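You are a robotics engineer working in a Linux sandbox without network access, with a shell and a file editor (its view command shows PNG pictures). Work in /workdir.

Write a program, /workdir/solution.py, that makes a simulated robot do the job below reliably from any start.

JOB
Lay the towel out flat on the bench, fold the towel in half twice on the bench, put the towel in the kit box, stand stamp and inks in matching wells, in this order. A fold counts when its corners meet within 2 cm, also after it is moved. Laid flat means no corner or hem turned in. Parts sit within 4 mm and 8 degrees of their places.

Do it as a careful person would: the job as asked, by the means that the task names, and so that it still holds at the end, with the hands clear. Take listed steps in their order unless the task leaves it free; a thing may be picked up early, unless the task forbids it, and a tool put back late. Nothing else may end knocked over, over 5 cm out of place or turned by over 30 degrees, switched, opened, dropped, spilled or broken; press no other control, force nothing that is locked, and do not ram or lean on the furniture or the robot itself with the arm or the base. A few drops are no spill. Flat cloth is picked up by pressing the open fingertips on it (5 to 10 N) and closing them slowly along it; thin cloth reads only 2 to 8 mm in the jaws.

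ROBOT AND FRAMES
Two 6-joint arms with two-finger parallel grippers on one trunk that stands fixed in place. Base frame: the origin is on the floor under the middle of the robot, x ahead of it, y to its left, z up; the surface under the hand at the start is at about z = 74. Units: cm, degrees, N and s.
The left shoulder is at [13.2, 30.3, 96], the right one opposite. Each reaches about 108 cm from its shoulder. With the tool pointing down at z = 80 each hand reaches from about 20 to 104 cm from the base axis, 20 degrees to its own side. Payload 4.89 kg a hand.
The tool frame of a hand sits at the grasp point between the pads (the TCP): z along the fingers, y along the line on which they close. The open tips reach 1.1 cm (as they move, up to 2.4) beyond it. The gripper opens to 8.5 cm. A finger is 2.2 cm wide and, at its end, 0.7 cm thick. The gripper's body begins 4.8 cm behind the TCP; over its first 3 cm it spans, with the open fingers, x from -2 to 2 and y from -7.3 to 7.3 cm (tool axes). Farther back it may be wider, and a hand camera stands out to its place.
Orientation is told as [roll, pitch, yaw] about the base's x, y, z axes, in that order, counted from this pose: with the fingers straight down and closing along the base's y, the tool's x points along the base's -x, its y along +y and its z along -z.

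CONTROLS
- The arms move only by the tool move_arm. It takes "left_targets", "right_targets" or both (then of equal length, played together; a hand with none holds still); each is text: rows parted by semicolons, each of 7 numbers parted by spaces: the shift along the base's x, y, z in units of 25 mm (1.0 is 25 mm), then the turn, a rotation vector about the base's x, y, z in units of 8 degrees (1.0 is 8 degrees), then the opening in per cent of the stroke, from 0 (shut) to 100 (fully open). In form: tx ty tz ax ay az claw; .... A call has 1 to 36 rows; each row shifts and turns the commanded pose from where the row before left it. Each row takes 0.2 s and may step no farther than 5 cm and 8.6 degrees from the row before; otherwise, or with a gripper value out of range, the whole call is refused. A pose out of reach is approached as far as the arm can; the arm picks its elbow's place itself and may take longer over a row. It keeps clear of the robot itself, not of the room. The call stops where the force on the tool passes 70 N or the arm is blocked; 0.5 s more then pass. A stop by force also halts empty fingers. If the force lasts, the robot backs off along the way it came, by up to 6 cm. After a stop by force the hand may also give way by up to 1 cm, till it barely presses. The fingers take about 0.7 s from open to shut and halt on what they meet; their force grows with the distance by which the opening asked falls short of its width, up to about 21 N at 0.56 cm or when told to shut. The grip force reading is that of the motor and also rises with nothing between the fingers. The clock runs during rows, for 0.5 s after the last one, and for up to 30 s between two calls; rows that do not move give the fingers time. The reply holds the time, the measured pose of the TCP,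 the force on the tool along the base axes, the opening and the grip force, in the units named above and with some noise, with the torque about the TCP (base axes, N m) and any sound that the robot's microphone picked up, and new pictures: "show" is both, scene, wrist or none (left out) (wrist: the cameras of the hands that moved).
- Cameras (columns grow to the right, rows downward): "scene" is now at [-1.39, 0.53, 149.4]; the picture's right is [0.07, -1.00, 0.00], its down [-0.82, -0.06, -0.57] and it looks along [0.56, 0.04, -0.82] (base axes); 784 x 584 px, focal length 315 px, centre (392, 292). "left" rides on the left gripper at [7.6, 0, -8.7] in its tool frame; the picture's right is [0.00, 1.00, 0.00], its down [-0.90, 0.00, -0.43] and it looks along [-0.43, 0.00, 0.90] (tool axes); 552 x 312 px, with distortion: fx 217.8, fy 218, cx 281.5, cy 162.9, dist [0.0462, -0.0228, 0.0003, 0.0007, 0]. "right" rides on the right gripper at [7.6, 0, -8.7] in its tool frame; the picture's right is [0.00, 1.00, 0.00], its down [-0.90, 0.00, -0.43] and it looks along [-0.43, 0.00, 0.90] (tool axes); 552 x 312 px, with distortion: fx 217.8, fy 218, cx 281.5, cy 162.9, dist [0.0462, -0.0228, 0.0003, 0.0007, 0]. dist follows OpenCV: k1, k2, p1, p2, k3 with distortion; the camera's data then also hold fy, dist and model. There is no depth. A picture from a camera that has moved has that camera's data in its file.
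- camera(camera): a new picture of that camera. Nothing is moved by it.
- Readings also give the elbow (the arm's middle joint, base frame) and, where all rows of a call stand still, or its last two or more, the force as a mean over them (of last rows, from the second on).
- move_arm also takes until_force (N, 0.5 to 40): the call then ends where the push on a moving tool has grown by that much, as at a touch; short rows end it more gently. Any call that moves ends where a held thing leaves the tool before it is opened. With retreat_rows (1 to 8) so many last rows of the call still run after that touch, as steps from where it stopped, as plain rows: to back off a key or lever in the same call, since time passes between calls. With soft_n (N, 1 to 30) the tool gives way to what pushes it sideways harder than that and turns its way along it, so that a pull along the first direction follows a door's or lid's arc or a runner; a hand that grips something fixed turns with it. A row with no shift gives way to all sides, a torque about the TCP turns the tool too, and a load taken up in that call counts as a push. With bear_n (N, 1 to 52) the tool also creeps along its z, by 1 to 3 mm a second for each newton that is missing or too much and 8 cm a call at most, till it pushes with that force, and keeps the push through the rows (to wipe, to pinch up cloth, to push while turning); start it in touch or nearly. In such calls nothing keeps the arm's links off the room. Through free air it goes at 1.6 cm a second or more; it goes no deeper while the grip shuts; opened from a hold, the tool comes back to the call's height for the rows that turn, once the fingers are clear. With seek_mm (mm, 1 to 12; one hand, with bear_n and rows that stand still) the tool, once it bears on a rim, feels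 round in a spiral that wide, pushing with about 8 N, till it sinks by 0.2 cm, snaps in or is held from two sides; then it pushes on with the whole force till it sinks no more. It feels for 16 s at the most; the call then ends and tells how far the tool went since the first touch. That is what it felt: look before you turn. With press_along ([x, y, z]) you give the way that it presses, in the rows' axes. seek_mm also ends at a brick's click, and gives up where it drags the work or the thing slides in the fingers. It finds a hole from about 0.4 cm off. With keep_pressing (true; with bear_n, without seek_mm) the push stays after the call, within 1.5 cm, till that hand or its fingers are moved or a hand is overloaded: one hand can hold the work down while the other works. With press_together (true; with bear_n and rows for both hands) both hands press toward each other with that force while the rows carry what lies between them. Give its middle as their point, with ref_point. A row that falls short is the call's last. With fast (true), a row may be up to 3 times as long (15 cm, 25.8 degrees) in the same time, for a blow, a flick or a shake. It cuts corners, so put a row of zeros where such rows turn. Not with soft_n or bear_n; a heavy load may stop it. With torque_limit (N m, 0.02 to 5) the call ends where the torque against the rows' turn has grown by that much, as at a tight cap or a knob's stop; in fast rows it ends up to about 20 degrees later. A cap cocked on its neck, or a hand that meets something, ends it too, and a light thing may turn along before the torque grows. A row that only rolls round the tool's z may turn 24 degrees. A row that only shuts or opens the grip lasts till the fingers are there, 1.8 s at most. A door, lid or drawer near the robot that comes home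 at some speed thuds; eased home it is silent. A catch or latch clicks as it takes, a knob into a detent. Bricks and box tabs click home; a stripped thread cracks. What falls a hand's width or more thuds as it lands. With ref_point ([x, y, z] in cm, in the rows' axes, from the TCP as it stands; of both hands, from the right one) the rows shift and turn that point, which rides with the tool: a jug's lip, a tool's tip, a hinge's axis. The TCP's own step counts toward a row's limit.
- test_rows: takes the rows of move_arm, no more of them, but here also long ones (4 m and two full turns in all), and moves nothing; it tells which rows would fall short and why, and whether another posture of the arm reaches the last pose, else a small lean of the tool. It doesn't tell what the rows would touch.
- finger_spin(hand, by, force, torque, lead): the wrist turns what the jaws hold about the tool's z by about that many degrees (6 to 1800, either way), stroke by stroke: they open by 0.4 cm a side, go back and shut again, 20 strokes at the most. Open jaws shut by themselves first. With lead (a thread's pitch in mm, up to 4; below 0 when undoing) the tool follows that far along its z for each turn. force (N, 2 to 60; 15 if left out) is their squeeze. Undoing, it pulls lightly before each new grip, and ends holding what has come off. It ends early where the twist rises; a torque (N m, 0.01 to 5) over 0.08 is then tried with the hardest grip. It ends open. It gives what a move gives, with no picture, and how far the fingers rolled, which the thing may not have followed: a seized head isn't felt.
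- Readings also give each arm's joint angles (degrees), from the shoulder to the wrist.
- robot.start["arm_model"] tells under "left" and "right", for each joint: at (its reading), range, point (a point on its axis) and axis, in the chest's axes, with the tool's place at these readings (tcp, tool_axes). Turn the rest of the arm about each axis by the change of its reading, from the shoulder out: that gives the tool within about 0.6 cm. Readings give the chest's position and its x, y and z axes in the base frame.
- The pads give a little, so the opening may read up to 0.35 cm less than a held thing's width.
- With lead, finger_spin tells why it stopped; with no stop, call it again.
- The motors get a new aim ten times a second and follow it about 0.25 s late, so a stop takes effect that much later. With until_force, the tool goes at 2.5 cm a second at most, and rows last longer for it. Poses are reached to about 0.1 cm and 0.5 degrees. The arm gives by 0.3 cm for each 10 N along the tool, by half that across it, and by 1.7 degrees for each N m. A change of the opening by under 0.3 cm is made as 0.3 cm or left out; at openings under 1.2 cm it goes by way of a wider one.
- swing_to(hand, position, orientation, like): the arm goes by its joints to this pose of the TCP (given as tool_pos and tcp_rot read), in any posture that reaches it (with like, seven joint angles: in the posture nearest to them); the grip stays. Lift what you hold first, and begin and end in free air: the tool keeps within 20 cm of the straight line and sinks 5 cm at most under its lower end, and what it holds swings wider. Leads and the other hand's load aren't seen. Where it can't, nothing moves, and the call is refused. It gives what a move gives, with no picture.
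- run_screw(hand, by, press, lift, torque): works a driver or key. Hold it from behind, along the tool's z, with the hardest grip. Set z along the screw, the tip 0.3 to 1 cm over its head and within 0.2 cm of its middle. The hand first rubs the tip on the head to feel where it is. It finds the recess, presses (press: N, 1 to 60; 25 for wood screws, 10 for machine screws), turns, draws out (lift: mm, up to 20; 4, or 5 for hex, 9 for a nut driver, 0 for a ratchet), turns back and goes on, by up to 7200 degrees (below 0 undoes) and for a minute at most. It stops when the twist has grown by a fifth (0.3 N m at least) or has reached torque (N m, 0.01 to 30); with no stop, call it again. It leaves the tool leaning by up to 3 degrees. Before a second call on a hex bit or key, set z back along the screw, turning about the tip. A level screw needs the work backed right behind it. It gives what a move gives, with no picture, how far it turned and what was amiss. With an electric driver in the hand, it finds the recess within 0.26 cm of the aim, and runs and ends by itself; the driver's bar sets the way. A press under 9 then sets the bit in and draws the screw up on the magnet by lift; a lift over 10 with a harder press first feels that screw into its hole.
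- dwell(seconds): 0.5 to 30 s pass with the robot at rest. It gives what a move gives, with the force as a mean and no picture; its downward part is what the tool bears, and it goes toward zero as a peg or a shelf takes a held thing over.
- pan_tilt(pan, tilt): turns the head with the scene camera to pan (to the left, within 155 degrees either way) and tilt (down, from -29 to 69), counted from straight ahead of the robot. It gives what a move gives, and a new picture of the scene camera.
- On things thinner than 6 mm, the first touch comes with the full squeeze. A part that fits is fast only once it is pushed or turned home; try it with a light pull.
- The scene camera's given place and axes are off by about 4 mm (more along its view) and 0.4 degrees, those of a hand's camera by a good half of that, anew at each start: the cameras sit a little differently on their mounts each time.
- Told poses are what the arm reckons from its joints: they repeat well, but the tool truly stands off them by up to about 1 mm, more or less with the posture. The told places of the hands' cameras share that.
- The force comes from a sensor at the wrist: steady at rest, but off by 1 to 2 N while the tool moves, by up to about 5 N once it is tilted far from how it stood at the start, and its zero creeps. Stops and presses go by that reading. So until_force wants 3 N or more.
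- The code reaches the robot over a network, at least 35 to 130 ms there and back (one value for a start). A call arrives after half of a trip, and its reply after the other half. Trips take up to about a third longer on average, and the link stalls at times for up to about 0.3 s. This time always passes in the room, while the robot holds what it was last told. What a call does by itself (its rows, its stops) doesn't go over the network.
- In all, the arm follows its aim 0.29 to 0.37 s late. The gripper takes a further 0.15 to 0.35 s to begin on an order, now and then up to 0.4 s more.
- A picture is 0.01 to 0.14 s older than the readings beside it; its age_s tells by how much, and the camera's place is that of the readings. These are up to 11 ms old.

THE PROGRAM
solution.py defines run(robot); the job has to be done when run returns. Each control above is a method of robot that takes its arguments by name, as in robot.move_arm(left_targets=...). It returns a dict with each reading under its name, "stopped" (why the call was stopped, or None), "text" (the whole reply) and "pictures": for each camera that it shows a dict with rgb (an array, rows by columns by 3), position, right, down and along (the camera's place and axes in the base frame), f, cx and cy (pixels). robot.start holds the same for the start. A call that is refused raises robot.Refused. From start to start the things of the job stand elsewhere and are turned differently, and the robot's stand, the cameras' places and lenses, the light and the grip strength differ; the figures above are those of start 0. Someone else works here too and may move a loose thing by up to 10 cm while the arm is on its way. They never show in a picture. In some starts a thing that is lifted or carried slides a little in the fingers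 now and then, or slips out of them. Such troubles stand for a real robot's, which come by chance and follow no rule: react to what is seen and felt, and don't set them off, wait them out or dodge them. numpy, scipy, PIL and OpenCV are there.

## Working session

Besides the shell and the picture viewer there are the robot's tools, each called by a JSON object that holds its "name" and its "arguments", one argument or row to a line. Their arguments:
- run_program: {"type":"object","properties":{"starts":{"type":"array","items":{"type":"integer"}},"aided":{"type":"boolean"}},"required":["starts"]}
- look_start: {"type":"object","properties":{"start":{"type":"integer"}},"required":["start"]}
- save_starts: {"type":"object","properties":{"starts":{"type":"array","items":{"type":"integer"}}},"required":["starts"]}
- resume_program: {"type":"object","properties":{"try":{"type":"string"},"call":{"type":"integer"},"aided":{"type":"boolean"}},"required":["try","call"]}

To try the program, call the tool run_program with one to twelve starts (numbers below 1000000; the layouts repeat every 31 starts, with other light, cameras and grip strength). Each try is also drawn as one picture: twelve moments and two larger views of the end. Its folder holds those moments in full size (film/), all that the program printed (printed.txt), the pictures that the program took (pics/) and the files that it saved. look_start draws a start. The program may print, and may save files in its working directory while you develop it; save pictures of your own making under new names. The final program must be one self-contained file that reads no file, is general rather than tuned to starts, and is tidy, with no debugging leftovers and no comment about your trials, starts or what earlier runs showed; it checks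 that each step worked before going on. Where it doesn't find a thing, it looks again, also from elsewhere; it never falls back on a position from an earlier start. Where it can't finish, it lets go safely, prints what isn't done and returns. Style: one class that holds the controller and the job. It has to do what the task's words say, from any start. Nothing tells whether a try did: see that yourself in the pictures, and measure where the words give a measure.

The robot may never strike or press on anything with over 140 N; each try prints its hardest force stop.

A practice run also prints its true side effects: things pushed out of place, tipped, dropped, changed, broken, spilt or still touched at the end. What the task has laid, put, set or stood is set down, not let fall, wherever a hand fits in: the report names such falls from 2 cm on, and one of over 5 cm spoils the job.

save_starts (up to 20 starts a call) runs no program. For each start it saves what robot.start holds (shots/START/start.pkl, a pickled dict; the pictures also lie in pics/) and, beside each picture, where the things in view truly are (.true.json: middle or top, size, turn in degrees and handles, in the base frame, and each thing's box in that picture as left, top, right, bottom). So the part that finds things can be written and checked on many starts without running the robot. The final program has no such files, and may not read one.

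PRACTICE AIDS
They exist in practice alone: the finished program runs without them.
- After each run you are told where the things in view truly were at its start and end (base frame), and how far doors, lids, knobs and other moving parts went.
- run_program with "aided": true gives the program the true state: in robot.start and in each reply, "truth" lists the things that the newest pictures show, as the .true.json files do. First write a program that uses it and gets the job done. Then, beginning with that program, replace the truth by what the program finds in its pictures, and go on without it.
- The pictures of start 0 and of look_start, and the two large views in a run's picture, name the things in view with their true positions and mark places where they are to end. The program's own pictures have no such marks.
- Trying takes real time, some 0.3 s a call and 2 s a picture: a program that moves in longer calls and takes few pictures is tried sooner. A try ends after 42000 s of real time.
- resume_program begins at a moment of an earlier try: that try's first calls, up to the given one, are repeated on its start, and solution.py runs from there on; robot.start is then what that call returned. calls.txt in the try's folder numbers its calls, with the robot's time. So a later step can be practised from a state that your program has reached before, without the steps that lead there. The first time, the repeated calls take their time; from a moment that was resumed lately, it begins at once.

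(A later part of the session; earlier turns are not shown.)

```bash
cd /workdir && cat src/10_arm.py && cat dev/harness.py dev/x.py dev/y.py
```

```text
    # ------------------------------------------------------------------ arm model

    def measure_arm(self, model):
        """Link lengths and offsets of one arm, from the robot's own description."""
        points = np.array(model["point"]) + self.state["chest position"]
        normal = np.array(model["axis"][1])
        base, shoulder, _, elbow, wrist, _, flange = points

        def in_plane(vector):
            return np.linalg.norm(vector - normal * (vector @ normal))

        tcp = np.array(model["tcp"]) + self.state["chest position"]
        knuckle = (flange - wrist) @ model["axis"][5]
        return SimpleNamespace(
            base=base, upper=in_plane(elbow - shoulder), fore=in_plane(wrist - elbow),
            offset=(points[5] - base) @ normal, knuckle=abs(knuckle),
            hand=abs((tcp - wrist) @ model["axis"][6]) + TIP)

    @staticmethod
    def turn_of(pose):
        lean = Rotation.from_rotvec([pose[5], -pose[4], 0.0], degrees=True)
        return lean * Rotation.from_euler("z", pose[3], degrees=True)

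    def fingers_of(self, pose):
        angle = np.radians(np.hypot(pose[4], pose[5]))
        return np.append(np.sin(angle) * self.unit(pose[4:6]), -np.cos(angle))

    def pose_of(self, tip, turn):
        fingers = turn.apply([0.0, 0.0, -1.0])
        lean = np.degrees(np.arccos(np.clip(-fingers[2], -1, 1))) * self.unit(fingers[:2])
        pose = self.at(tip, tip[2], 0.0, lean)
        pose[3] = (self.turn_of(pose).inv() * turn).as_rotvec(degrees=True)[2]
        return pose

    def pose(self, hand):
        """The hand's present pose, with its yaw counted the way that the wrist can turn."""
        turn = Rotation.from_euler("xyz", self.state[hand + "_tcp_rot"], degrees=True)
        tip = self.state[hand + "_tool_pos"] + turn.apply([0.0, 0.0, -TIP])
        return self.unwound(hand, self.pose_of(tip, turn))

    def unwound(self, hand, pose):
        joints = self.posture(hand, pose)
        about = joints.bearing + joints.twist
        return self.at(pose, pose[2], about + self.wrap(pose[3] - about), pose[4:6])

    def posture(self, hand, pose):
        """Where the arm's joints are for a pose, and how much reach it has to spare."""
        arm = self.arms[hand]
        fingers = self.fingers_of(pose)
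        knuckle = pose[:3] - arm.hand * fingers
        out = (knuckle - arm.base)[:2]
        skew = np.arcsin(np.clip(arm.offset / np.linalg.norm(out), -1, 1))
        bearing = self.heading(out) - np.degrees(skew)
        ahead = np.append(self.toward(bearing), 0.0)
        normal = np.append(self.toward(bearing + 90), 0.0)
        forward = self.unit(np.cross(fingers, normal))
        corner = knuckle - arm.knuckle * forward
        wrist = corner - arm.offset * normal
        span = np.linalg.norm(wrist - arm.base)
        cosine = (arm.upper ** 2 + span ** 2 - arm.fore ** 2) / (2 * arm.upper * span)
        rise = np.arctan2(wrist[2] - arm.base[2], (wrist - arm.base) @ ahead)
        rise += np.arccos(np.clip(cosine, -1, 1))
        elbow = arm.base + arm.upper * (np.cos(rise) * ahead + [0.0, 0.0, np.sin(rise)])
        return SimpleNamespace(bearing=bearing, spare=arm.upper + arm.fore - span, elbow=elbow,
                               wrist=wrist, corner=corner, knuckle=knuckle,
                               inboard=arm.offset * normal,
                               cramped=span < 25 or (wrist - arm.base) @ ahead < 15,
                               twist=-self.heading(self.turn_of(pose).inv().apply(forward)))

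    def reachable(self, hand, pose):
        return self.posture(hand, pose).spare >= 0.7

    def comfortable(self, hand, pose, spare=1.2):
        """Whether the arm takes a pose with room to spare, in its joints and from the wall."""
        joints = self.posture(hand, pose)
        return (joints.spare >= spare and abs(joints.twist) < WRIST_RANGE and not joints.cramped
                and not self.overhang(hand, pose))

    def overhang(self, hand, pose):
        """By how much a hand is too near the bench's far edge, where a wall may stand."""
        if self.bench is None or pose[:2] @ self.bench.back < self.bench.depth - 35:
            return 0.0
        joints = self.posture(hand, pose)
        bulges = pose[:3] + self.turn_of(pose).apply([CAMERA_MOUNT, (0, 3, 8), (0, -3, 8)])
        bulges = np.vstack([bulges, joints.knuckle, joints.corner])
        return max((bulges[:, :2] @ self.bench.back).max() + 6.0 - self.bench.depth, 0.0)

    def allowed(self, hand, pose):
        """The nearest pose that is within reach and clear of the wall."""
        pose = self.leaned(hand, pose)
        excess = self.overhang(hand, pose)
        return self.shifted(pose, -excess * self.bench.back) if excess else pose

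    def leaned(self, hand, pose, way=None):
        """The pose, leaning just as far as the arm needs (outward unless told), else drawn in."""
        if self.reachable(hand, pose):
            return pose
        outward = self.unit(pose[:2] - self.arms[hand].base[:2])
        way = outward if way is None else way
        along, most = pose[4:6] @ way, np.clip(MAX_LEAN + pose[2] - BENCH_Z - 2, MAX_LEAN, 76)
        room = max(np.sqrt(max(along ** 2 + most ** 2 - pose[4:6] @ pose[4:6], 0)) - along, 0)

        def eased(amount):
            inward, lean = -max(amount - room, 0) * outward, min(amount, room) * way
            return pose + [*inward, 0, 0, *lean]

        low, high = 0.0, room + 30
        for _ in range(9):
            middle = (low + high) / 2
            low, high = (low, middle) if self.reachable(hand, eased(middle)) else (middle, high)
        return eased(high)

    def body(self, hand, pose, opening):
        """Spheres (x, y, z, radius) that cover the arm and its hand."""
        joints, base = self.posture(hand, pose), self.arms[hand].base
        turn = self.turn_of(pose)
        camera_side, closing, back = turn.apply([[-1, 0, 0], [0, 1, 0], [0, 0, 1]])
        tip, inboard = pose[:3], joints.inboard
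        limbs = [(base + inboard, joints.elbow + inboard, 7.5),
                 (joints.elbow + inboard, joints.elbow, 7.5),
                 (joints.elbow, joints.wrist, 5.0),
                 (joints.wrist - 0.1 * inboard, joints.corner, 5.0),
                 (1.2 * joints.corner - 0.2 * joints.knuckle, joints.knuckle, 4.7),
                 (joints.knuckle + 2 * back, tip + 11 * back, 4.7),
                 (tip + 11.5 * back - 2.5 * camera_side, tip + 12 * back + 8 * camera_side, 3.0)]
        for sign in (-1, 1):
            root = tip + 8 * back + sign * (2.5 + 0.3 * opening) * closing
            limbs.append((tip + back + sign * opening / 2 * closing, root, 2.2))
        spheres = []
        for start, end, radius in limbs:
            count = int(np.linalg.norm(end - start) / (0.6 * radius)) + 2
            spheres += [[*centre, radius] for centre in np.linspace(start, end, count)]
        return np.array(spheres)

    def headroom(self, pose, opening):
        """How far a hand, apart from its fingertips, stays above the bench and what is on it."""
        half = opening / 2
        stations = [(1.1, half + 1.3, 3.0), (2.0, half + 3.0, 5.0), (2.0, 6.4 + 0.22 * half, 8.5),
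                    (4.3, 2.5, 11.0)]
        outline = ndimage.zoom(stations, (2.5, 1), order=1)
        points = [(a * x, b * y, z) for x, y, z in outline for a in (-1, 1) for b in (-1, 1)]
        points += [(x, y, z) for x, z in ((-5.5, 10.0), (-9.8, 11.0)) for y in (-2.4, 2.4)]
        points = pose[:3] + self.turn_of(pose).apply(points)
        return float((points[:, 2] - self.ground(points, 1.0)).min())

    def ground(self, points, radius):
        """The height of what lies under these points, or this near to them."""
        return np.select([self.depth_in_bay(points) > radius, self.depth_in_box(points) > -radius,
                          self.clearance(points) < radius, self.on_bench(points) > -radius],
                         [TRAY_Z, TRAY_Z + BOX_DEPTH, TRAY_Z + STAMP_HEIGHT, BENCH_Z])

    def manageable(self, hand, pose, before=None):
        """Whether the arm takes a pose clear of everything, without unwinding its wrist on the way."""
        joints = self.posture(hand, pose)
        if joints.spare < 0.9 or before is not None and abs(joints.twist - self.posture(hand, before).twist) > 180:
            return False
        bulges = np.array([joints.knuckle, joints.corner, joints.wrist])
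        return (joints.knuckle[0] > TRUNK_FRONT and self.comfortable(hand, pose, 0.9)
                and self.gap(joints.knuckle, self.arms[hand].base) > NEAREST_HOLD
                and (pose[2] > BENCH_Z + 15 or self.headroom(pose, 2.0) > 0.7
                     and (bulges[:, 2] - self.ground(bulges, 8.0)).min() > 9))

    def room_between(self, poses, opening=4.0):
        """The clear distance between the two arms at these poses."""
        return self.apart(*(self.body(hand, poses[hand], opening) for hand in HANDS))

    @staticmethod
    def apart(first, second):
        distance = np.linalg.norm(first[:, None, :3] - second[None, :, :3], axis=2)
        return float((distance - first[:, None, 3] - second[None, :, 3]).min())

    def cheapest(self, options, opening):
        """Of each hand's options (a pose and a cost), the best that keep the arms apart, or None."""
        bodies = {}
        for choice in sorted(product(*options.values()), key=lambda both: sum(o.cost for o in both)):
            for hand, option in zip(options, choice):
                if id(option) not in bodies:
                    bodies[id(option)] = self.body(hand, option.pose, opening)
            if len(choice) == 1 or self.apart(*(bodies[id(option)] for option in choice)) > ARM_GAP:
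                return dict(zip(options, choice))
        return None

    # ------------------------------------------------------------------ motion

    def call(self, control, **arguments):
        reply = getattr(self.robot, control)(**arguments)
        self.state.update(reply)
        return reply

    def send(self, rows, **options):
        targets = {hand + "_targets": "; ".join(" ".join(f"{value:.4f}" for value in row)
                                                for row in own) for hand, own in rows.items()}
        return self.call("move_arm", **targets, **options)

    def rows_along(self, hand, poses):
        turns = Rotation.concatenate([self.turn_of(pose) for pose in poses])
        tcp = poses[:, :3] - TIP * turns.apply([0.0, 0.0, -1.0])
        steps = (turns[1:] * turns[:-1].inv()).as_rotvec(degrees=True)
        claw = np.full(len(steps), np.clip(100 * self.opening[hand] / STROKE, 0, 100))
        return np.column_stack([np.diff(tcp, axis=0) / 2.5, steps / 8, claw])

    def timed(self, paths, step, ease):
        """Turn waypoints into one pose a row, in step for both hands and smoothed over `ease`."""
        routes = {}
        for hand, waypoints in paths.items():
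            stops = [self.pose(hand)]
            stops += [self.unwound(hand, self.allowed(hand, pose)) for pose in waypoints]
            legs = [np.linspace(a, b, 13)[1:] for a, b in zip(stops, stops[1:])]
            routes[hand] = np.array(stops[:1] + [self.allowed(hand, p) for p in np.vstack(legs)])
        effort = 1e-6
        for hand, route in routes.items():
            rows = self.rows_along(hand, route)
            effort = np.maximum(effort, np.linalg.norm(rows[:, :3], axis=1) * 2.5 / step)
            effort = np.maximum(effort, np.linalg.norm(rows[:, 3:6], axis=1))
        clock = np.concatenate([[0.0], np.cumsum(effort)])
        ticks = np.linspace(0.0, clock[-1], int(np.ceil(clock[-1])) + 1)
        ticks = np.pad(ticks, ease - 1, mode="edge")
        window = np.ones(ease) / ease
        return {hand: np.column_stack([np.convolve(np.interp(ticks, clock, column), window, "valid")
                                       for column in route.T]) for hand, route in routes.items()}

    def move(self, paths, step=4.5, ease=2, opening=None, **options):
        """Lead each hand through its waypoints.  True if nothing stopped it and it got there."""
        if opening is not None:
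            self.opening.update({hand: opening for hand in paths})
        routes = self.timed(paths, step, ease)
        for first in range(0, len(next(iter(routes.values()))) - 1, 35):
            rows = {}
            for hand, route in routes.items():
                part = route[first + 1:first + 36]
                part = part + np.outer(np.linspace(1, 0, len(part) + 1)[1:],
                                       self.pose(hand) - route[first])
                rows[hand] = self.rows_along(hand, np.vstack([self.pose(hand), part, part[-1]]))
            try:
                if self.send(rows, **options)["stopped"]:
                    return False
            except self.robot.Refused:
                return False
        return all(np.linalg.norm(self.pose(hand)[:3] - route[-1, :3]) < 1.5
                   for hand, route in routes.items())

    def play(self, paths, counts, **options):
        """Lead each hand through its waypoints in one call, with so many rows to each."""
        clock, rows = np.cumsum([0, *counts]), {}
        for hand, path in paths.items():
            columns = [np.interp(range(clock[-1] + 1), clock, column)
                       for column in np.vstack([self.pose(hand), path]).T]
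            rows[hand] = self.rows_along(hand, np.column_stack(columns))
        return self.send(rows, **options)

    def go(self, paths, **options):
        """A move that has to arrive."""
        if not self.move(paths, **options):
            raise RuntimeError(self.state["stopped"] or "a hand did not get to its place")

    def set_jaws(self, hands, opening):
        self.opening.update({hand: opening for hand in hands})
        self.send({hand: [[0, 0, 0, 0, 0, 0, 100 * opening / STROKE]] for hand in hands})

    def width(self, hand):
        return self.state[hand + "_grip_width"]

    def risen(self, hand, z):
        """The hand's pose, upright and at least this high."""
        pose = self.pose(hand)
        return self.at(pose, max(pose[2], z), pose[3])

    def travel(self, goals, over=BENCH_Z + 12, **options):
        """Take empty hands to their goals, high enough to pass over all that is on the bench."""
        def paths():
            return {hand: [self.risen(hand, over), self.shifted(goal, z=max(goal[2], over)), goal]
                    for hand, goal in goals.items()}

        if len(goals) == 1:
            self.make_way(*paths().popitem())
        if not self.move(paths(), **options):
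            if self.state["stopped"]:
                raise RuntimeError(self.state["stopped"])
            self.park(*(hand for hand in HANDS if hand not in self.holding()))
            self.go(paths(), **options)

    def make_way(self, hand, waypoints):
        """Park the idle arm, as far out as need be, if it stands in the way of the working one."""
        idle, stops = OTHER[hand], [self.pose(hand), *waypoints]
        poses = np.vstack([np.linspace(a, b, 5) for a, b in zip(stops, stops[1:])])
        swept = np.vstack([self.body(hand, self.leaned(hand, pose), STROKE) for pose in poses])

        def room(pose):
            return min(self.apart(swept, self.body(idle, pose, STROKE)), 6)

        if room(self.pose(idle)) < 6 and idle not in self.holding():
            spots = [self.shifted(self.parked(idle), [-out / 3, SIDE[idle] * out]) for out in (0, 10, 20)]
            self.go({idle: [self.risen(idle, BENCH_Z + 14), max(spots, key=room)]})

    def parked(self, hand):
        aside = 14.0 if hand == "left" else 4.0
        return self.at(self.arms[hand].base[:2] + [42.0, aside], BENCH_Z + 26, 0.0)

    def park(self, *hands):
        self.go({hand: [self.risen(hand, BENCH_Z + 14), self.parked(hand)] for hand in hands})


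import builtins, pickle, time, sys, traceback
np.set_printoptions(precision=1, suppress=True, linewidth=200)
def log(*a):
    with open('log.txt','a') as f: builtins.print(*a,file=f)
def r1(v): return np.round(np.asarray(v,float),1).tolist()
class Dev(KitJob):
    def __init__(self, robot):
        super().__init__(robot); self.n=0; self.truth={}; self.t0=time.time(); self.note(robot.start,'start')
    def note(self,r,control):
        for t in r.get('truth') or []: self.truth[t['name']+('_top' if 'top' in t else '')]=t
        with open('states.pkl','ab') as f: pickle.dump((self.n,control,{k:v for k,v in self.state.items() if k not in('pictures','truth')},dict(self.truth),dict(self.mount_error)),f)
    limit=1000
    def call(self, control, **kw):
        if self.state['time']-self.robot.start['time']>self.limit: raise TimeoutError('late')
        names=[f.name for f in traceback.extract_stack()[:-1] if f.name not in('call','send','move','go','run','<module>','<dictcomp>','<listcomp>','picture','wrapper') and hasattr(self,f.name)]
        try: r=super().call(control,**kw)
        except self.robot.Refused as e:
            log('REFUSED',control,'/'.join(names),str(e)[:200]); raise
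        self.n+=1; self.note(r,control); s=self.state
        hands=[h for h in HANDS if h+'_targets' in kw]
        log(f"{self.n} t{s['time']:.0f} r{time.time()-self.t0:.0f}",'/'.join(names[-3:]),kw.get('camera',''),*[f"{h[0]}{r1(self.pose(h))} F{r1(s[h+'_force'])} w{s[h+'_grip_width']}".replace(', ',',') for h in hands],(r.get('stopped') or '')[:90] if hands else '')
        if 'seek_mm' in kw: log('   ',[l for l in r['text'].split('\n') if 'touch' in l or 'felt' in l or 'drag' in l])
        if getattr(self,'watch',None) and hands: t=self.truth[self.watch]; log('      ',t['centre'],t['yaw'],t['tilt'],self.truth['kit box']['centre'],self.truth['kit box']['yaw'],np.round(self.pose('right'),2).tolist(),s['right_torque'])
        return r
    def tw(self,tag=''):
        t=self.truth.get('towel')
        if t: log('   TOWEL',tag,str(t['own_corners']).replace(', ',','),t['lies_open'],t['top_z'])
    def keep(self,name,obj):
        pickle.dump(obj,open(name+'.pkl','wb'))
def guarded(f):
    def run(robot):
        j=Dev(robot)
        try: f(j)
        except Exception: log(traceback.format_exc()); print('EXC',traceback.format_exc().split(chr(10))[-2][-90:])
    return run
def traced(name):
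    f=getattr(KitJob,name)
    def wrapper(self,*a,**k):
        self.keep('ctx%03d'%self.n,{x:v for x,v in vars(self).items() if x in('bench','box','box_home','parts','site','towel_near','mount_error','done','laid','wood_seen')}) if name in('find_towel',) else None
        n0=self.n
        try: r=f(self,*a,**k)
        except RuntimeError as e: log('>>',name,'FAILED at',self.n,str(e)[:90]); raise
        if name in('find_towel','scan'):
            b=self.box_round(r); t=self.truth.get('towel',{})
            if b and t and r.area>1400:
                K=np.array(t['own_corners']); W=self.unit(np.roll(b.corners,-1,0)-b.corners); o=[]
                for i,c in enumerate(b.corners):
                    k=K[np.linalg.norm(K[:,:2]-c,axis=1).argmin()]; o.append(r1([(k[:2]-c)@W[i],-(k[:2]-c)@W[i-1],k[2]-74.1,b.missing[i]]))
                log('>> CORN',name,self.n,str(o).replace(' ',''))
            log('>> SEEN',self.n,'area',round(r.area/16.27),'true',t.get('lies_open'),*([b.sides,b.missing,round(b.stray,1)] if b else []),'Z',*([np.array(t['own_corners'])[:,2]-74.1,np.linalg.norm(np.diff(np.array(t['own_corners']+t['own_corners'][:1])[:,:2],axis=0),axis=1)] if t else []))
            self.draw(r,f'v{self.n:03d}')
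        elif name=='pinch':
            K=np.array(self.truth['towel']['own_corners']) if 'towel' in self.truth else np.zeros((1,3)); out=[]
            for h,g in a[0].items():
                d=K-self.pose(h)[:3]; i=np.linalg.norm(d,axis=1).argmin()
                out+=[h[0],'w',self.width(h),'c%d'%i,np.array([d[i,:2]@g.out,d[i,:2]@self.leftward(g.out),d[i,2]]),'lean',round(np.hypot(*g.pose[4:6])),'sl',round(getattr(g,'slant',0)),'sw',round(self.wrap(self.heading(g.out)-self.heading(getattr(g,'tip',g).out)))]
            log('>> pinch',self.n,*out)
        elif name in('release','put_down'): self.tw()
        if name=='iron_at': log('>> SCOOP',n0,self.n,*[f"{h[0]} {r1(f.flaw.point)} {round(self.heading(f.out))} {f.flaw.size:.1f}".replace(', ',',') for h,f in a[0].items()],'passes',None)
        if name=='spread': log('>> spread',self.n,'side',a[0]['left'].tip.hem.side,'way',a[0]['left'].tip.hem.way)
        if name=='tauten': log('>> span',round(r,1))
        if name in('trail','put_down','slide'): log('>>',name,'done',self.n)
        return r
    setattr(Dev,name,wrapper)
for name in('find_towel','pinch','release','spread','draw_out','trail','put_down','slide','iron_at','scan','tauten'): traced(name)
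def _sil(self,pictures,*a):
    self.last=pictures; return KitJob.silhouette(self,pictures,*a)
def _draw(self,shape,name):
    g=self.grid_around(shape.centre,36,0.2,74.25); W=0; I=0
    for p in self.last:
        rgb,v=self.sample(p,g.points); ray=g.points-p.position; w=(v*(ray[...,2]**2/(ray**2).sum(2))**16)[...,None]; W=W+w; I=I+w*rgb
    im=np.clip(I/(W+1e-30),0,255).astype(np.uint8)[::-1,::-1,::-1].copy()
    px=lambda p:tuple(int(round(v)) for v in (len(im)-1-(np.asarray(p)[:2]-g.origin)/g.cell)[::-1])
    for p,c in zip(shape.outline[::4],shape.cut[::4]): cv2.circle(im,px(p),0,(0,0,255) if c else (0,255,0))
    for t in self.tips_of(shape):
        if t.angle<140: cv2.putText(im,str(round(t.angle)),px(t.point+3*t.out+[-1,2]),0,.35,(0,0,160))
    for i,c in enumerate(self.truth.get('towel',{}).get('own_corners',[])): cv2.circle(im,px(c),3,(255,0,255))
    cv2.putText(im,name,(3,12),0,.45,(0,0,0)); cv2.imwrite(name+'.png',im)
Dev.silhouette=_sil; Dev.draw=_draw
def resumed(f):
    """for resume_program: finds the earlier try by its start state and restores the job's memory"""
    def run(robot):
        import zlib,base64
        saved=pickle.loads(zlib.decompress(base64.b64decode(SAVED)))
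        key=min(saved,key=lambda k:abs(saved[k][0]['time']-robot.start['time'])*0.05+np.linalg.norm(np.subtract(saved[k][0]['left_tool_pos'],robot.start['left_tool_pos']))+np.linalg.norm(np.subtract(saved[k][0]['right_tool_pos'],robot.start['right_tool_pos'])))
        st,ctx=saved[key]
        robot.start.setdefault('arm_model',st['arm_model'])
        for k,v in st.items(): robot.start.setdefault(k,v)
        j=Dev(robot); vars(j).update(ctx); j.key=key; j.box_home=ctx.get('box_home',j.box.centre); log('>> resumed',key)
        j.bench.grid=j.grid(ROOM,0.5,BENCH_Z); j.bench.inside=np.minimum(np.float32(j.bench.inside),j.bench.grid.points[...,0]-20); j.bench.clear=np.float32(j.bench.clear)
        for h in HANDS:
            if j.width(h)<1: j.opening[h]=0.0
        try: f(j)
        except Exception: log(traceback.format_exc()); print('EXC',traceback.format_exc().split(chr(10))[-2][-90:])
    return run
def gaps(j,tag):
    if 'towel' not in j.truth: return
    K=np.array(j.truth['towel']['own_corners']); d=lambda a,b:round(float(np.linalg.norm(K[a]-K[b])),1)
    A=np.array([[*j.site.ahead,0],[*j.site.left,0],[0,0,1]]); low=K[:,2].argmin()
    log('>> GAP',tag,j.n,'03/12',d(0,3),d(1,2),*(['01/23',d(0,1),d(2,3),'02/13',d(0,2),d(1,3),str(r1((K-[*K[low,:2],74.1])@A.T)).replace(' ','')] if d(0,1)<25 else [r1(A@(K[0]-K[3])),r1(A@(K[1]-K[2]))]),'top',round(j.truth['towel']['top_z']-74,1))
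AGAIN=400
@guarded
def run(j):
    j.survey(); log('>> @site',j.site.centre,j.site.angle)
    try:
        while j.state['time']<AGAIN:
            j.phase=''; shape=j.lay_flat(); log('>> FLAT',j.n,'%d'%j.state['time'])
            try: folds(j,shape)
            except RuntimeError as e:
                log('>> ERR',j.n,str(e)[:100]); j.phase=''; j.put_down()
    except Late: log('>> ERR late')
    for name in('stamp',*INKS):
        n=j.n
        try: j.seat(name); j.done.append(name); r='ok'
        except RuntimeError as e: r=str(e)[:80]
        t=[v for k,v in j.truth.items() if name in k][0]; b=j.truth['kit box']; d=np.subtract(t['centre'],b['centre'])[:2]; u=j.toward(b['yaw']+90)
        log('>> PART',name,n,j.n,'%d'%j.state['time'],r,'off %.2f %.2f'%(d@u-dict(stamp=11,red=5.2,yellow=-.2,green=-5.5,blue=-10.9)[name],d@j.leftward(u)+10.87),t['centre'][2],t['tilt'],round(j.wrap(t['yaw']-b['yaw'],90)))
class Late(Exception): pass
def _limited(self,*a):
    if self.state['time']>(800 if self.phase else 620): raise Late()
around('find_towel',_limited)
Dev.limit=1100
AGAIN=400
@guarded
def run(j):
    j.survey(); log('>> @site',j.site.centre,j.site.angle)
    try:
        while j.state['time']<AGAIN:
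            j.phase=''; shape=j.lay_flat(); log('>> FLAT',j.n,'%d'%j.state['time'])
            try: folds(j,shape)
            except RuntimeError as e:
                log('>> ERR',j.n,str(e)[:100]); j.phase=''; j.put_down()
    except Late: log('>> ERR late')
class Late(Exception): pass
def _limited(self,*a):
    if not self.phase and self.state['time']>520: raise Late()
around('find_towel',_limited)
around('stroke',None,lambda j,r,w,*a:j.phase in('f2','bx') and [j.picture(h) for h in w])
Dev.limit=800
```

```bash
cd /workdir && ls runs | sed 's/_.*//' | uniq -c | awk '{printf "%s:%s ",$2,$1}' | cut -c1-1200; echo; f=$(ls -d runs/049_*|head -1); grep -n "def " $f/solution.py | sed -n '/fold/,/seat/p' | head -30; python3 - <<'E'
import re,glob,numpy as np
# pinches made on a pad (all four corners near each other) and the gap after the release
for f in sorted(glob.glob('runs/*/log.txt')):
    L=open(f).read().split('\n'); last=None; pin=''
    for l in L:
        if l.startswith('>> K') and '.see' in l and ('f2' in l or 'bx' in l): last=l.split('|')[1]
        if l.startswith('>> pinch'): pin=l[3:70]
        m=re.match(r'\s+TOWEL\s+(\[\[.*\]\])',l)
        if m and last and pin:
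            k=np.array(eval(m.group(1))); D=k[:,None]-k[None]; g=np.linalg.norm(D[...,:2],axis=2).max()
            if g<8: print(f[5:-8],last,'->%.1f/%.1f'%(g,np.linalg.norm(D,axis=2).max()),pin)
            pin=''
        if l.startswith('>> PLAN'): pin=''
E
```

```text
003:1 004:4 005:1 006:1 007:6 008:8 009:6 010:10 011:4 012:1 013:6 014:1 015:9 016:8 017:8 018:1 019:1 020:1 021:1 022:1 023:1 024:1 025:1 026:1 027:1 028:1 029:1 030:8 031:8 032:1 033:1 034:12 035:6 036:1 037:1 038:12 039:12 040:12 041:12 042:12 043:12 044:12 045:12 046:12 047:1 048:1 049:12 050:1 051:1 052:1 053:1 054:1 055:1 056:1 057:1 058:1 059:1 060:1 061:1 062:1 063:1 064:1 065:1 066:1 067:1 068:1 069:1 070:1 071:1 072:12 073:1 074:1 075:12 076:1 077:1 078:1 079:1 080:12 081:1 082:1 083:1 084:1 085:1 086:1 087:1 088:1 089:1 090:1 091:1 092:1 093:1 094:1 095:1 096:1 097:1 098:1 099:1 100:1 101:1 102:1 103:1 104:12 105:1 106:1 107:1 108:1 109:1 110:1 111:1 112:1 113:1 114:1 115:1 116:1 117:1 118:1 119:1 120:1 121:1 122:1 123:1 124:1 125:1 126:1 127:1 128:1 129:1 130:1 131:1 132:1 133:12 134:12 135:1 136:1 137:1 138:1 139:1 140:12 141:12 142:12 143:12 144:12 145:12 146:12 147:12 

1628:    def fold_lengthwise(self, shape):
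1641:        def follow(profile):
1673:    def sight(self, corner, pictures):
1683:    def fold_crosswise(self, tolerance):
1702:    def clasp_place(self, placing):
1707:    def plan_tow(self, placing):
1709:        def towed(track):
1717:        def cost(route):
1738:    def plan_clasp(self, end, out, length):
1753:    def tilted(self, clasp, point, height, tilt):
1759:    def under_end(self, clasp, outward, height, opening=CLASP_OPENING):
1766:    def turning_path(self, clasp, goal):
1776:    def jut_out(self, shape):
1791:    def clasp_end(self, clasp):
1806:    def turn_over(self, clasp):
1818:    def box_towel(self, heading, tolerance):
1840:    def ready_placing(self, heading):
1851:    def plan_entry(self, placing, bite):
1867:    def route(self, start, goal):
1869:        def cost(route):
1880:    def take_crease(self, entry):
1890:    def draw_in(self, entry, tolerance):
1907:    def view_from(self, point, height, yaw):
1913:    def edge_slopes(self, picture, grid):
1922:    def stamp_in(self, pictures, near, half):
1928:        def beside(layer, by):
1932:        def square_fit(slopes, yaw):
1960:    def find_stamp(self):
1972:    def find_pot(self, ink):
1984:    def find_well(self, name):
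080_start11  4.2/4.2  ->3.3/3.3 pinch 171 l w 0.72 c1 [-6.3 -6.9 -1.3] lean 0 sl 0 sw 0
080_start25  2.3/2.3  ->6.8/6.8 pinch 148 l w 0.56 c2 [-7.7  9.4 -0.6] lean 0 sl 0 sw 0
080_start25  2.3/2.3  ->4.9/5.0 pinch 163 l w 0.84 c2 [-1.4  6.1 -0.4] lean 0 sl 0 sw 0
080_start5  3.4/3.5  ->7.1/7.1 pinch 165 r w 0.77 c3 [ 5.2 -8.5 -0.6] lean 0 sl 0 sw 0
080_start8  2.5/2.7  ->3.3/3.3 pinch 157 l w 0.54 c3 [-7.2  7.4 -0.6] lean 0 sl 0 sw 0
104_start87  1.0/1.7  ->7.0/7.0 pinch 164 r w 1.13 c3 [ 8.4 10.   0.2] lean 0 sl 0 sw 0
133_start94  2.4/2.4  ->2.4/2.4 pinch 138 l w 0.72 c3 [-5.4  9.9 -0.6] lean 0 sl 0 sw 0
133_start95  3.6/3.6  ->5.8/5.9 pinch 179 l w 0.32 c1 [-24.   -3.2  -1.1] lean 2 sl 0 sw 0
```

```bash
cd /workdir && grep -E "^>> (K|V|PLAN|LIFT)" runs/147_start151/log.txt | cut -c1-200; tail -n 12 runs/147_start151/log.txt | cut -c1-150; ls runs/147_start151/pics | tail; for r in 141 142 144; do grep -H "K f2.see" runs/${r}_*/log.txt | sed 's/runs.//; s/.log.txt:>> K f2.see//; s/ at .* z / z /; s/| top.*//' ; done; ls -d runs/14[1-4]*/pics | wc -l
```

```text
>> VAR 9
>> PLAN brink [65.1, 31.5, 2.0]>[59,32,0] c3.0 sense 1/0 span 42.8 drop 14.8 [-90,0,0,30] [-90,0,0,30]
>> K f1.see 90 [[0.2,-1.0,0.2],[0.4,-0.2,0.1]] | 1.0/1.0 | top 1.2 w 8.51 1.82
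>> V f1 90 sides 17.2 47.9 17.0 47.6 miss  0.0  0.4  0.8  0.4 stray 0.6 area 828 cut 0
>> K f1.see 102 [[0.2,-1.0,0.2],[0.4,-0.2,0.1]] | 1.0/1.0 | top 1.2 w 8.51 8.51
>> V f1 102 sides 17.0 47.8 17.5 47.5 miss  0.1  0.3  0.6  0.2 stray 1.6 area 822 cut 0
>> PLAN wall [50.8, 32.0, 90.4]>[59,24,90] c2.4 sense 1/1 span 14.0 drop 20.7 [-90,7,7,0] [-90,-21,-21,0]
>> K f2.start 103 len -0.4  0.6 -0.6 -0.4 out -0.4 -0.2  0.2 -0.2 at 23.7 16.4 z  0.2  0.0  0.0  0.1 | 47.6/47.6 | top 1.2 w 8.51 8.51
>> K f2.pin 110 len -0.4  0.7 -0.7 -0.6 out -0.2 -0.1  0.1 -0.2 at 20.9 16.0 z  0.2  0.0  0.0  0.1 | 42.0/42.0 | top 2.7 w 0.51 0.45
>> LIFTED 112 right off -0.6 -0.0 0.45 0.51 [9.9, 3.8] > 0.45 0.51 [10.1, 3.1]
>> K f2.pin 112 len -0.7  0.4 -0.4 -0.3 out -0.2 -0.2  0.2 -0.1 at 20.5 15.9 z  0.2  0.0  0.0  0.1 | 41.2/41.2 | top 5.6 w 0.51 0.45
>> K f2.hang 115 len -2.2  0.2 -0.2 -1.8 out  1.0 -0.1  0.1  0.2 at 22.6 14.1 | 1.1/2.6 | top 28.5 w 0.51 0.45
>> K f2.free 121 len -2.0 -0.2  0.2 -1.2 out  1.2 -0.0  0.0  0.7 at 21.8 15.7 z  0.4  0.1  0.3  0.5 | 2.5/2.5 | top 3.8 w 4.99 4.99
>> K f2.see 125 len -2.0 -0.2  0.2 -1.2 out  1.2 -0.0  0.0  0.7 at 21.8 15.7 z  0.4  0.1  0.3  0.5 | 2.5/2.5 | top 3.8 w 8.48 4.99
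>> V f2 125 sides 17.6 24.9 17.4 23.8 miss  0.7  0.9  1.1  0.1 stray 1.3 area 430 cut 0
>> PLAN wall [58.5, 24.1, 90.4]>[69,-11,0] c1.5 sense 1/1 span 13.1 drop 20.5 [-90,-7,-7,10] [90,7,7,10]
>> K bx.pin 136 len -1.9 -0.2  0.2 -1.4 out  1.2 -0.0  0.0  1.0 at 21.8 15.3 z  0.3  0.1  0.2  0.5 | 2.4/2.4 | top 3.7 w 0.8 0.64
129 t301 r935 lift_and_lay/pick_up/travel  l[52.0,36.0,86.9,0.2,3.7,0.1] F[-0.3,0.2,-0.3] w4.61 r[65.1,12.1,87.0,180.6,-3.7,0.3] F[0.6,0.0,-0.6] w4.61
130 t302 r936 box_towel/lift_and_lay/pick_up  l[52.0,24.0,81.0,0.6,6.7,0.4] F[0.5,1.1,0.0] w4.61 r[65.0,24.1,81.0,180.1,-7.2,-0.2] F[0.9,-0.2,-1.2] w4
131 t304 r937 box_towel/lift_and_lay/pick_up  l[51.9,26.6,77.1,0.4,7.1,-4.1] F[-1.1,1.0,-0.9] w5.18 r[65.0,26.7,77.0,180.5,-3.4,0.2] F[1.1,0.3,-1.2] w
132 t306 r946 lift_and_lay/pick_up/settle  r[65.0,26.7,74.1,180.5,-3.3,0.2] F[0.7,0.3,0.6] w5.18 stopped in row 10 (right hand): the force on the tool
133 t309 r960 lift_and_lay/pick_up/settle  l[51.9,26.6,74.0,0.4,7.0,-4.1] F[0.1,-0.2,0.4] w5.18 stopped in row 10 (left hand): the force on the tool c
134 t309 r961 box_towel/lift_and_lay/pick_up left 
135 t313 r987 lift_and_lay/pick_up/stroke  l[52.1,24.5,74.4,0.5,7.4,-6.6] F[-0.5,3.4,9.7] w0.8 r[65.0,24.6,74.4,180.6,-3.7,-2.1] F[0.7,3.3,9.9] w0.64 
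136 t313 r988 box_towel/lift_and_lay/pick_up left 
>> SWEPT 136 left 0.8 0.64 [12.7, 9.0]
>> K bx.pin 136 len -1.9 -0.2  0.2 -1.4 out  1.2 -0.0  0.0  1.0 at 21.8 15.3 z  0.3  0.1  0.2  0.5 | 2.4/2.4 | top 3.7 w 0.8 0.64
137 t315 r1000 box_towel/lift_and_lay/fly  l[51.9,24.0,78.2,0.7,6.8,-1.5] F[-0.4,0.3,-1.4] w0.51 r[65.0,24.0,78.0,180.6,-6.4,-1.2] F[0.7,-0.1,-1.3] w0
>> ERR 137 stopped in row 6 (left hand): the held thing left the tool; the commanded pose is now the measured o
152_left.json
152_left.png
154_right.json
154_right.png
155_scene.json
155_scene.png
161_left.json
161_left.png
163_left.json
163_left.png
141_start108 192 len -1.2 -0.4  0.4 -0.9 out -0.0  0.1 -0.1  0.6 z  0.0  0.2  0.0  0.7 | 1.7/1.7 
141_start156 122 len -4.4 -1.4  1.4 -4.6 out  3.7 -1.1  1.1  5.6 z  0.0  0.0 -0.5  0.0 | 12.4/12.5 
141_start182 182 len -1.9 -0.1  0.1  0.2 out  1.5 -0.2  0.2  0.4 z  0.0  0.1  0.2  0.7 | 2.4/2.5 
141_start187 168 len -1.9  0.1 -0.1  0.3 out  0.2 -0.8  0.9 -0.2 z  0.0  0.0  0.0  0.4 | 2.3/2.4 
141_start215 160 len -1.6 -0.1  0.1  0.1 out  1.5 -0.1  0.1  0.3 z  0.0  0.1  0.3  0.4 | 2.2/2.2 
141_start223 169 len -0.9 -0.1  0.1 -0.7 out  0.8 -0.3  0.3  0.1 z  0.0  0.1  0.5  1.4 | 1.4/1.6 
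142_start108 170 len -0.6 -0.1  0.1 -0.9 out  0.3 -0.2  0.1  0.3 z  0.0  0.0  0.5  1.0 | 1.0/1.4 
142_start120 144 len -3.7  0.3 -0.3 -4.0 out  5.1  1.9 -1.9  5.6 z  0.1  0.3  0.0  0.7 | 13.4/13.4 
142_start156 136 len -7.4  0.0  0.0 -3.9 out  0.4  1.1 -1.0  3.7 z  0.0  0.0  0.1  0.0 | 12.8/12.8 
142_start182 155 len -1.1 -0.2  0.1 -0.1 out  0.1 -0.2  0.2  0.2 z  0.0  0.0  0.1  1.4 | 1.2/1.7 
142_start187 141 len -1.0 -1.0  1.0 -0.6 out  1.0  0.7 -0.7  0.5 z  0.0  0.5  0.2  0.9 | 2.6/2.6 
142_start201 149 len -3.3  0.5 -0.5 -3.5 out  5.6 -0.4  0.4  5.4 z  0.0  0.0  0.0  1.1 | 9.5/9.5 
142_start217 166 len -0.9 -0.0  0.0 -0.6 out  1.9  1.0 -1.0 -1.5 z  0.0  0.0  0.7  2.0 | 3.4/4.0 
142_start223 138 len -0.8 -1.1  1.1 -0.1 out  1.3  0.9 -0.9 -0.2 z  0.0  0.2  0.0  1.4 | 2.9/2.9 
142_start224 147 len -4.3  0.0 -0.1 -2.7 out  6.6 -0.5  0.5  6.6 z  0.3  0.0  0.3  0.2 | 11.6/11.6 
144_start108 127 len -0.5  0.9 -0.9 -1.0 out  0.3 -1.2  1.2  1.4 z  0.1  0.0  0.0  0.8 | 3.2/3.3 
144_start120 122 len -2.6 -1.2  1.2 -3.6 out  2.8  1.8 -1.8  1.5 z  0.5  0.4  0.2  0.4 | 6.1/6.1 
144_start156 174 len -3.4 -0.9  0.9 -2.0 out  7.0  0.5 -0.4  4.1 z  0.6  0.0 -0.4  0.8 | 10.2/10.2 
144_start182 153 len -1.8 -0.1  0.1 -1.7 out  1.4  0.0  0.0  1.3 z  0.0  0.3  0.5  0.5 | 2.4/2.4 
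144_start187 154 len -0.6 -0.8  0.8  0.5 out  0.6 -1.1  1.1  0.8 z  0.0  0.1  0.4  2.0 | 2.6/2.9 
144_start201 151 len -1.3 -0.9  0.9 -0.9 out  1.2  1.0 -1.0 -0.2 z  0.0  0.1  0.4  1.3 | 3.1/3.1 
144_start215 177 len -1.6  0.1 -0.1 -2.1 out  2.6  0.7 -0.6  0.4 z  0.1  0.0  1.2  2.1 | 3.6/3.7 
144_start217 170 len -1.0  0.2 -0.2 -0.5 out  1.2 -0.7  0.7  0.4 z  0.0  0.0  0.4  1.8 | 2.2/2.3 
144_start223 244 len  0.6 -6.5  6.6 -0.7 out -2.2 -0.4  0.3 -1.1 z  0.6  0.0 -1.7  2.1 | 20.9/21.3 
144_start224 158 len -0.0  0.2 -0.2  0.1 out  0.7  0.1 -0.1 -0.1 z  0.1  0.4  0.5  0.6 | 0.8/1.0 
144_start94 151 len -1.8 -0.1  0.1 -1.5 out  0.7 -0.7  0.7  1.1 z  0.1  0.0  0.0  0.2 | 2.3/2.3 
144_start97 168 len -2.2 -0.7  0.7 -1.4 out  1.6  0.2 -0.2  0.8 z  0.0  0.0  0.4  2.4 | 3.3/3.4 
48
```

```bash
cd /workdir && cat src/20_see.py | sed -n 1,110p
```

```text
    # ------------------------------------------------------------------ cameras

    def picture(self, camera):
        return self.prepared(camera, self.call("camera", camera=camera)["pictures"][camera])

    def prepared(self, camera, raw):
        """A picture with its corrected camera, and a mask of the pixels that aren't robot."""
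        axes = np.array([raw["right"], raw["down"], raw["along"]], float)
        picture = SimpleNamespace(
            rgb=self.balanced(raw["rgb"], self.wood_seen[camera]), axes=axes,
            position=np.asarray(raw["position"]) + self.mount_error[camera] @ axes,
            focal=np.array([raw["f"], raw.get("fy", raw["f"])]),
            centre=np.array([raw["cx"], raw["cy"]]) - 0.5, dist=raw.get("dist", np.zeros(5)))
        picture.clear = np.ones(picture.rgb.shape[:2], np.uint8)
        ball = self.unit([point for point in np.ndindex(3, 3, 3) if point != (1, 1, 1)]
                         - np.ones(3))
        for hand in HANDS:
            if hand == camera:
                solids = self.own_fingers(hand)
            else:
                solids = [sphere[:3] + 1.25 * sphere[3] * ball
                          for sphere in self.body(hand, self.pose(hand), self.width(hand))]
            for solid in solids:
                pixels = self.project(picture, solid)
                pixels = pixels[np.isfinite(pixels).all(axis=1)].astype(np.int32)
                if len(pixels) > 2:
                    cv2.fillConvexPoly(picture.clear, cv2.convexHull(pixels), 0)
        return picture

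    def balanced(self, rgb, earlier):
        """The picture with its colour cast taken out, so that wood always looks alike.

        `earlier` collects how the wood looked to this camera, to tell it from the walls.
        """
        rgb = np.array(rgb, np.float32)
        red, green, blue = np.moveaxis(rgb, -1, 0)
        unclipped = green * np.minimum((green + 4) / (blue + 4), 1.2)
        red += np.clip((red - 240) / 12, 0, 1) * np.maximum(unclipped - red, 0)
        some = rgb[::3, ::3].reshape(-1, 3)
        warmth = self.warmth(some)
        least = max(self.warmth(np.median(earlier, axis=0)) - 0.13, 0.16) if earlier else 0.16
        wood = some[(warmth > least) & (warmth < 0.62) & (some[:, 1] > 70)]
        if len(wood) > 600:
            earlier.append(160 * np.median(wood / wood[:, 1:2], axis=0))
        return rgb * np.float32(160 * WOOD / earlier[-1]) if earlier else rgb

    def own_fingers(self, hand):
        """Corner points of convex solids that cover a hand's fingers, for its own camera."""
        pose, half = self.pose(hand), self.width(hand) / 2
        short = self.shortening(2 * half)
        pad = [(half - 0.25, short - 0.25), (half + 1.2, short - 0.25),
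               (half - 0.25, short + 4), (half + 2.0, short + 4)]
        link = [(half - 0.8, short + 3.5), (3.0 + 1.28 * half, short + 4.5 - 0.3 * half), (half + 4.2, 9), (-0.1, 9)]
        return [pose[:3] + self.turn_of(pose).apply([(x, sign * y, z) for y, z in outline
                                                     for x in (-depth, depth)])
                for sign in (-1, 1) for outline, depth in ((pad, 1.3), (link, 2.1))]

    @staticmethod
    def project(picture, points):
        """Pixels of base-frame points; NaN for those far outside the view."""
        local = (np.asarray(points, float) - picture.position) @ picture.axes.T
        depth = np.where(local[..., 2] > 0.5, local[..., 2], np.nan)
        x, y = local[..., 0] / depth, local[..., 1] / depth
        k1, k2, p1, p2, k3 = picture.dist
        r = np.minimum(x * x + y * y, 2.6)
        gain = 1 + r * (k1 + r * (k2 + r * k3))
        bent = np.stack([x * gain + 2 * p1 * x * y + p2 * (r + 2 * x * x),
                         y * gain + 2 * p2 * x * y + p1 * (r + 2 * y * y)], axis=-1)
        return picture.centre + picture.focal * np.clip(bent, -30, 30)

    def sample(self, picture, points):
        """The colours that a picture shows at a 2-D array of points, and which it really sees."""
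        pixels = np.nan_to_num(self.project(picture, points), nan=-9.0).astype(np.float32)
        rgb = cv2.remap(picture.rgb, pixels, None, cv2.INTER_LINEAR, borderMode=cv2.BORDER_REPLICATE)
        return rgb, cv2.remap(picture.clear, pixels, None, cv2.INTER_NEAREST) > 0

    @staticmethod
    def grid(bounds, cell, z):
        """A level raster of points: rows run along x and columns along y."""
        x, y = np.mgrid[bounds[0]:bounds[1]:cell, bounds[2]:bounds[3]:cell]
        return SimpleNamespace(origin=np.array([bounds[0], bounds[2]]), cell=cell,
                               points=np.dstack([x, y, np.full_like(x, z)]))

    def grid_around(self, point, half, cell, z):
        return self.grid((point[0] - half, point[0] + half, point[1] - half, point[1] + half),
                         cell, z)

    @staticmethod
    def read(grid, layer, points):
        """Values of a raster at base-frame points."""
        index = (np.asarray(points)[..., :2] - grid.origin) / grid.cell
        values = ndimage.map_coordinates(layer, index.reshape(-1, 2).T, order=1, mode="nearest")
        return values.reshape(index.shape[:-1])

    @staticmethod
    def warmth(rgb):
        """Red over blue, in logs: high on wood, near zero on the towel, below it on stripes."""
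        return np.log((rgb[..., 0] + 4.0) / (rgb[..., 2] + 4.0))

    @staticmethod
    def ink_strength(rgb, ink):
        """How strongly each pixel shows an ink's colour; above zero counts as that colour."""
        red, green, blue = np.moveaxis(np.log(rgb + 12.0), -1, 0)
        return {"red": np.minimum(red - green - 0.36, 1.5 * (red - green) - (red - blue) - 0.05),
                "yellow": np.minimum(2 * green - blue - red - 0.18, red - green + 0.12),
                "green": np.minimum(green - red - 0.09, 3 * (green - blue) - 0.15),
                "blue": np.minimum(blue - red - 0.25, 3 * (blue - green) - 0.3)}[ink]

    @staticmethod
    def disc(radius):
```

```bash
cd /workdir && cat dev/at.py | head -40; cat > dev/kc.py <<'E'
# crops round the true corners: python3 dev/kc.py 141_182:182 ...
import sys,json,glob,pickle,numpy as np,cv2,re
ims=[]
for a in sys.argv[1:]:
    r,n=a.split(':'); d='runs/%s_start%s'%tuple(r.split('_')); n=int(n)
    S=[]; f=open(d+'/states.pkl','rb')
    while 1:
        try: S.append(pickle.load(f))
        except EOFError: break
    K=np.array([s for s in S if s[0]==n][0][3]['towel']['own_corners'])
    cams=[s[0] for s in S if s[1] in('camera','pan_tilt')]; P=[p for p in sorted(glob.glob(d+'/pics/*.png')) if '/000_' not in p]
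    p=P[max(i for i,c in enumerate(cams) if c<=n)]; J=json.load(open(p[:-4]+'.json')); im=cv2.imread(p)
    A=np.array([J['right'],J['down'],J['along']]); c=K.mean(0); h=7
    g=np.dstack([*np.mgrid[c[0]+h:c[0]-h:280j,c[1]+h:c[1]-h:280j],np.full((280,280),74.3)])
    pr=lambda X:cv2.projectPoints(((X.reshape(-1,3)-J['position'])@A.T),np.zeros(3),np.zeros(3),np.array([[J['f'],0,J['cx']-.5],[0,J.get('fy',J['f']),J['cy']-.5],[0,0,1]]),np.array(J.get('dist',[0]*5),float))[0]
    o=cv2.remap(im,pr(g).reshape(280,280,2).astype('f'),None,cv2.INTER_CUBIC)
    for i,k in enumerate(K): cv2.circle(o,(int((c[1]+h-k[1])*20),int((c[0]+h-k[0])*20)),3,(255,0,255))
    cv2.putText(o,a,(3,12),0,.45,(0,0,0)); ims.append(o)
while len(ims)%4: ims.append(0*ims[0])
cv2.imwrite('tmp/a.png',np.vstack([np.hstack(ims[i:i+4]) for i in range(0,len(ims),4)]))
E
python3 dev/kc.py 141_108:192 141_182:182 141_187:168 141_215:160 142_187:141 142_217:166 142_223:138 147_151:125 144_182:153 144_94:151 144_201:151 142_108:170
```

```text
import sys,glob,cv2,numpy as np,re,json
# at.py RUN_startN:call,call ... -> tmp/a.png  (pictures by my call numbers)
T=[]; Z='-z' in sys.argv
for a in sys.argv[1+Z:]:
    r,p=a.split(':'); d=f'/workdir/runs/{r.replace("_","_start")}'
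    fs=sorted(glob.glob(d+'/pics/*.png')); fs=[f for f in fs if not f.split('/')[-1].startswith('000')]
    ns=[int(re.match(r'\D*(\d+)',l).group(1)) for l in open(d+'/calls.txt') if re.search(r'\b(camera|pan_tilt)\b',l)]
    for q in p.split(','):
        i=min(range(len(ns)),key=lambda i:abs(ns[i]-int(q))); f=fs[i+len(fs)-len(ns)]; im=cv2.imread(f)
        if 'scene' in f:
            c=json.load(open(f[:-4]+'.json')); t=[t for t in json.load(open(f[:-4]+'.true.json')) if t['name']=='towel'] if glob.glob(f[:-4]+'.true.json') else []
            P=np.array([54,38,77.])-c['position']; z=P@c['along']; x,y=int(c['cx']+c['f']*(P@c['right'])/z),int(c['cy']+c['f']*(P@c['down'])/z)
            im=cv2.resize(im[y-62:y+62,x-110:x+110],(552,312),interpolation=cv2.INTER_CUBIC)
        elif Z: im=cv2.resize(im[120:250,170:400],(552,312),interpolation=cv2.INTER_CUBIC)
        im=(255*(im/255)**.7).astype(np.uint8); cv2.putText(im,f'{r} {ns[i]} '+f.split('_')[-1][:-4],(3,14),0,.5,(0,0,255)); T.append(im)
n=3 if len(T)>4 else 2
while len(T)%n: T.append(0*T[0])
cv2.imwrite('/workdir/tmp/a.png',np.vstack([np.hstack(T[i:i+n]) for i in range(0,len(T),n)]))
```

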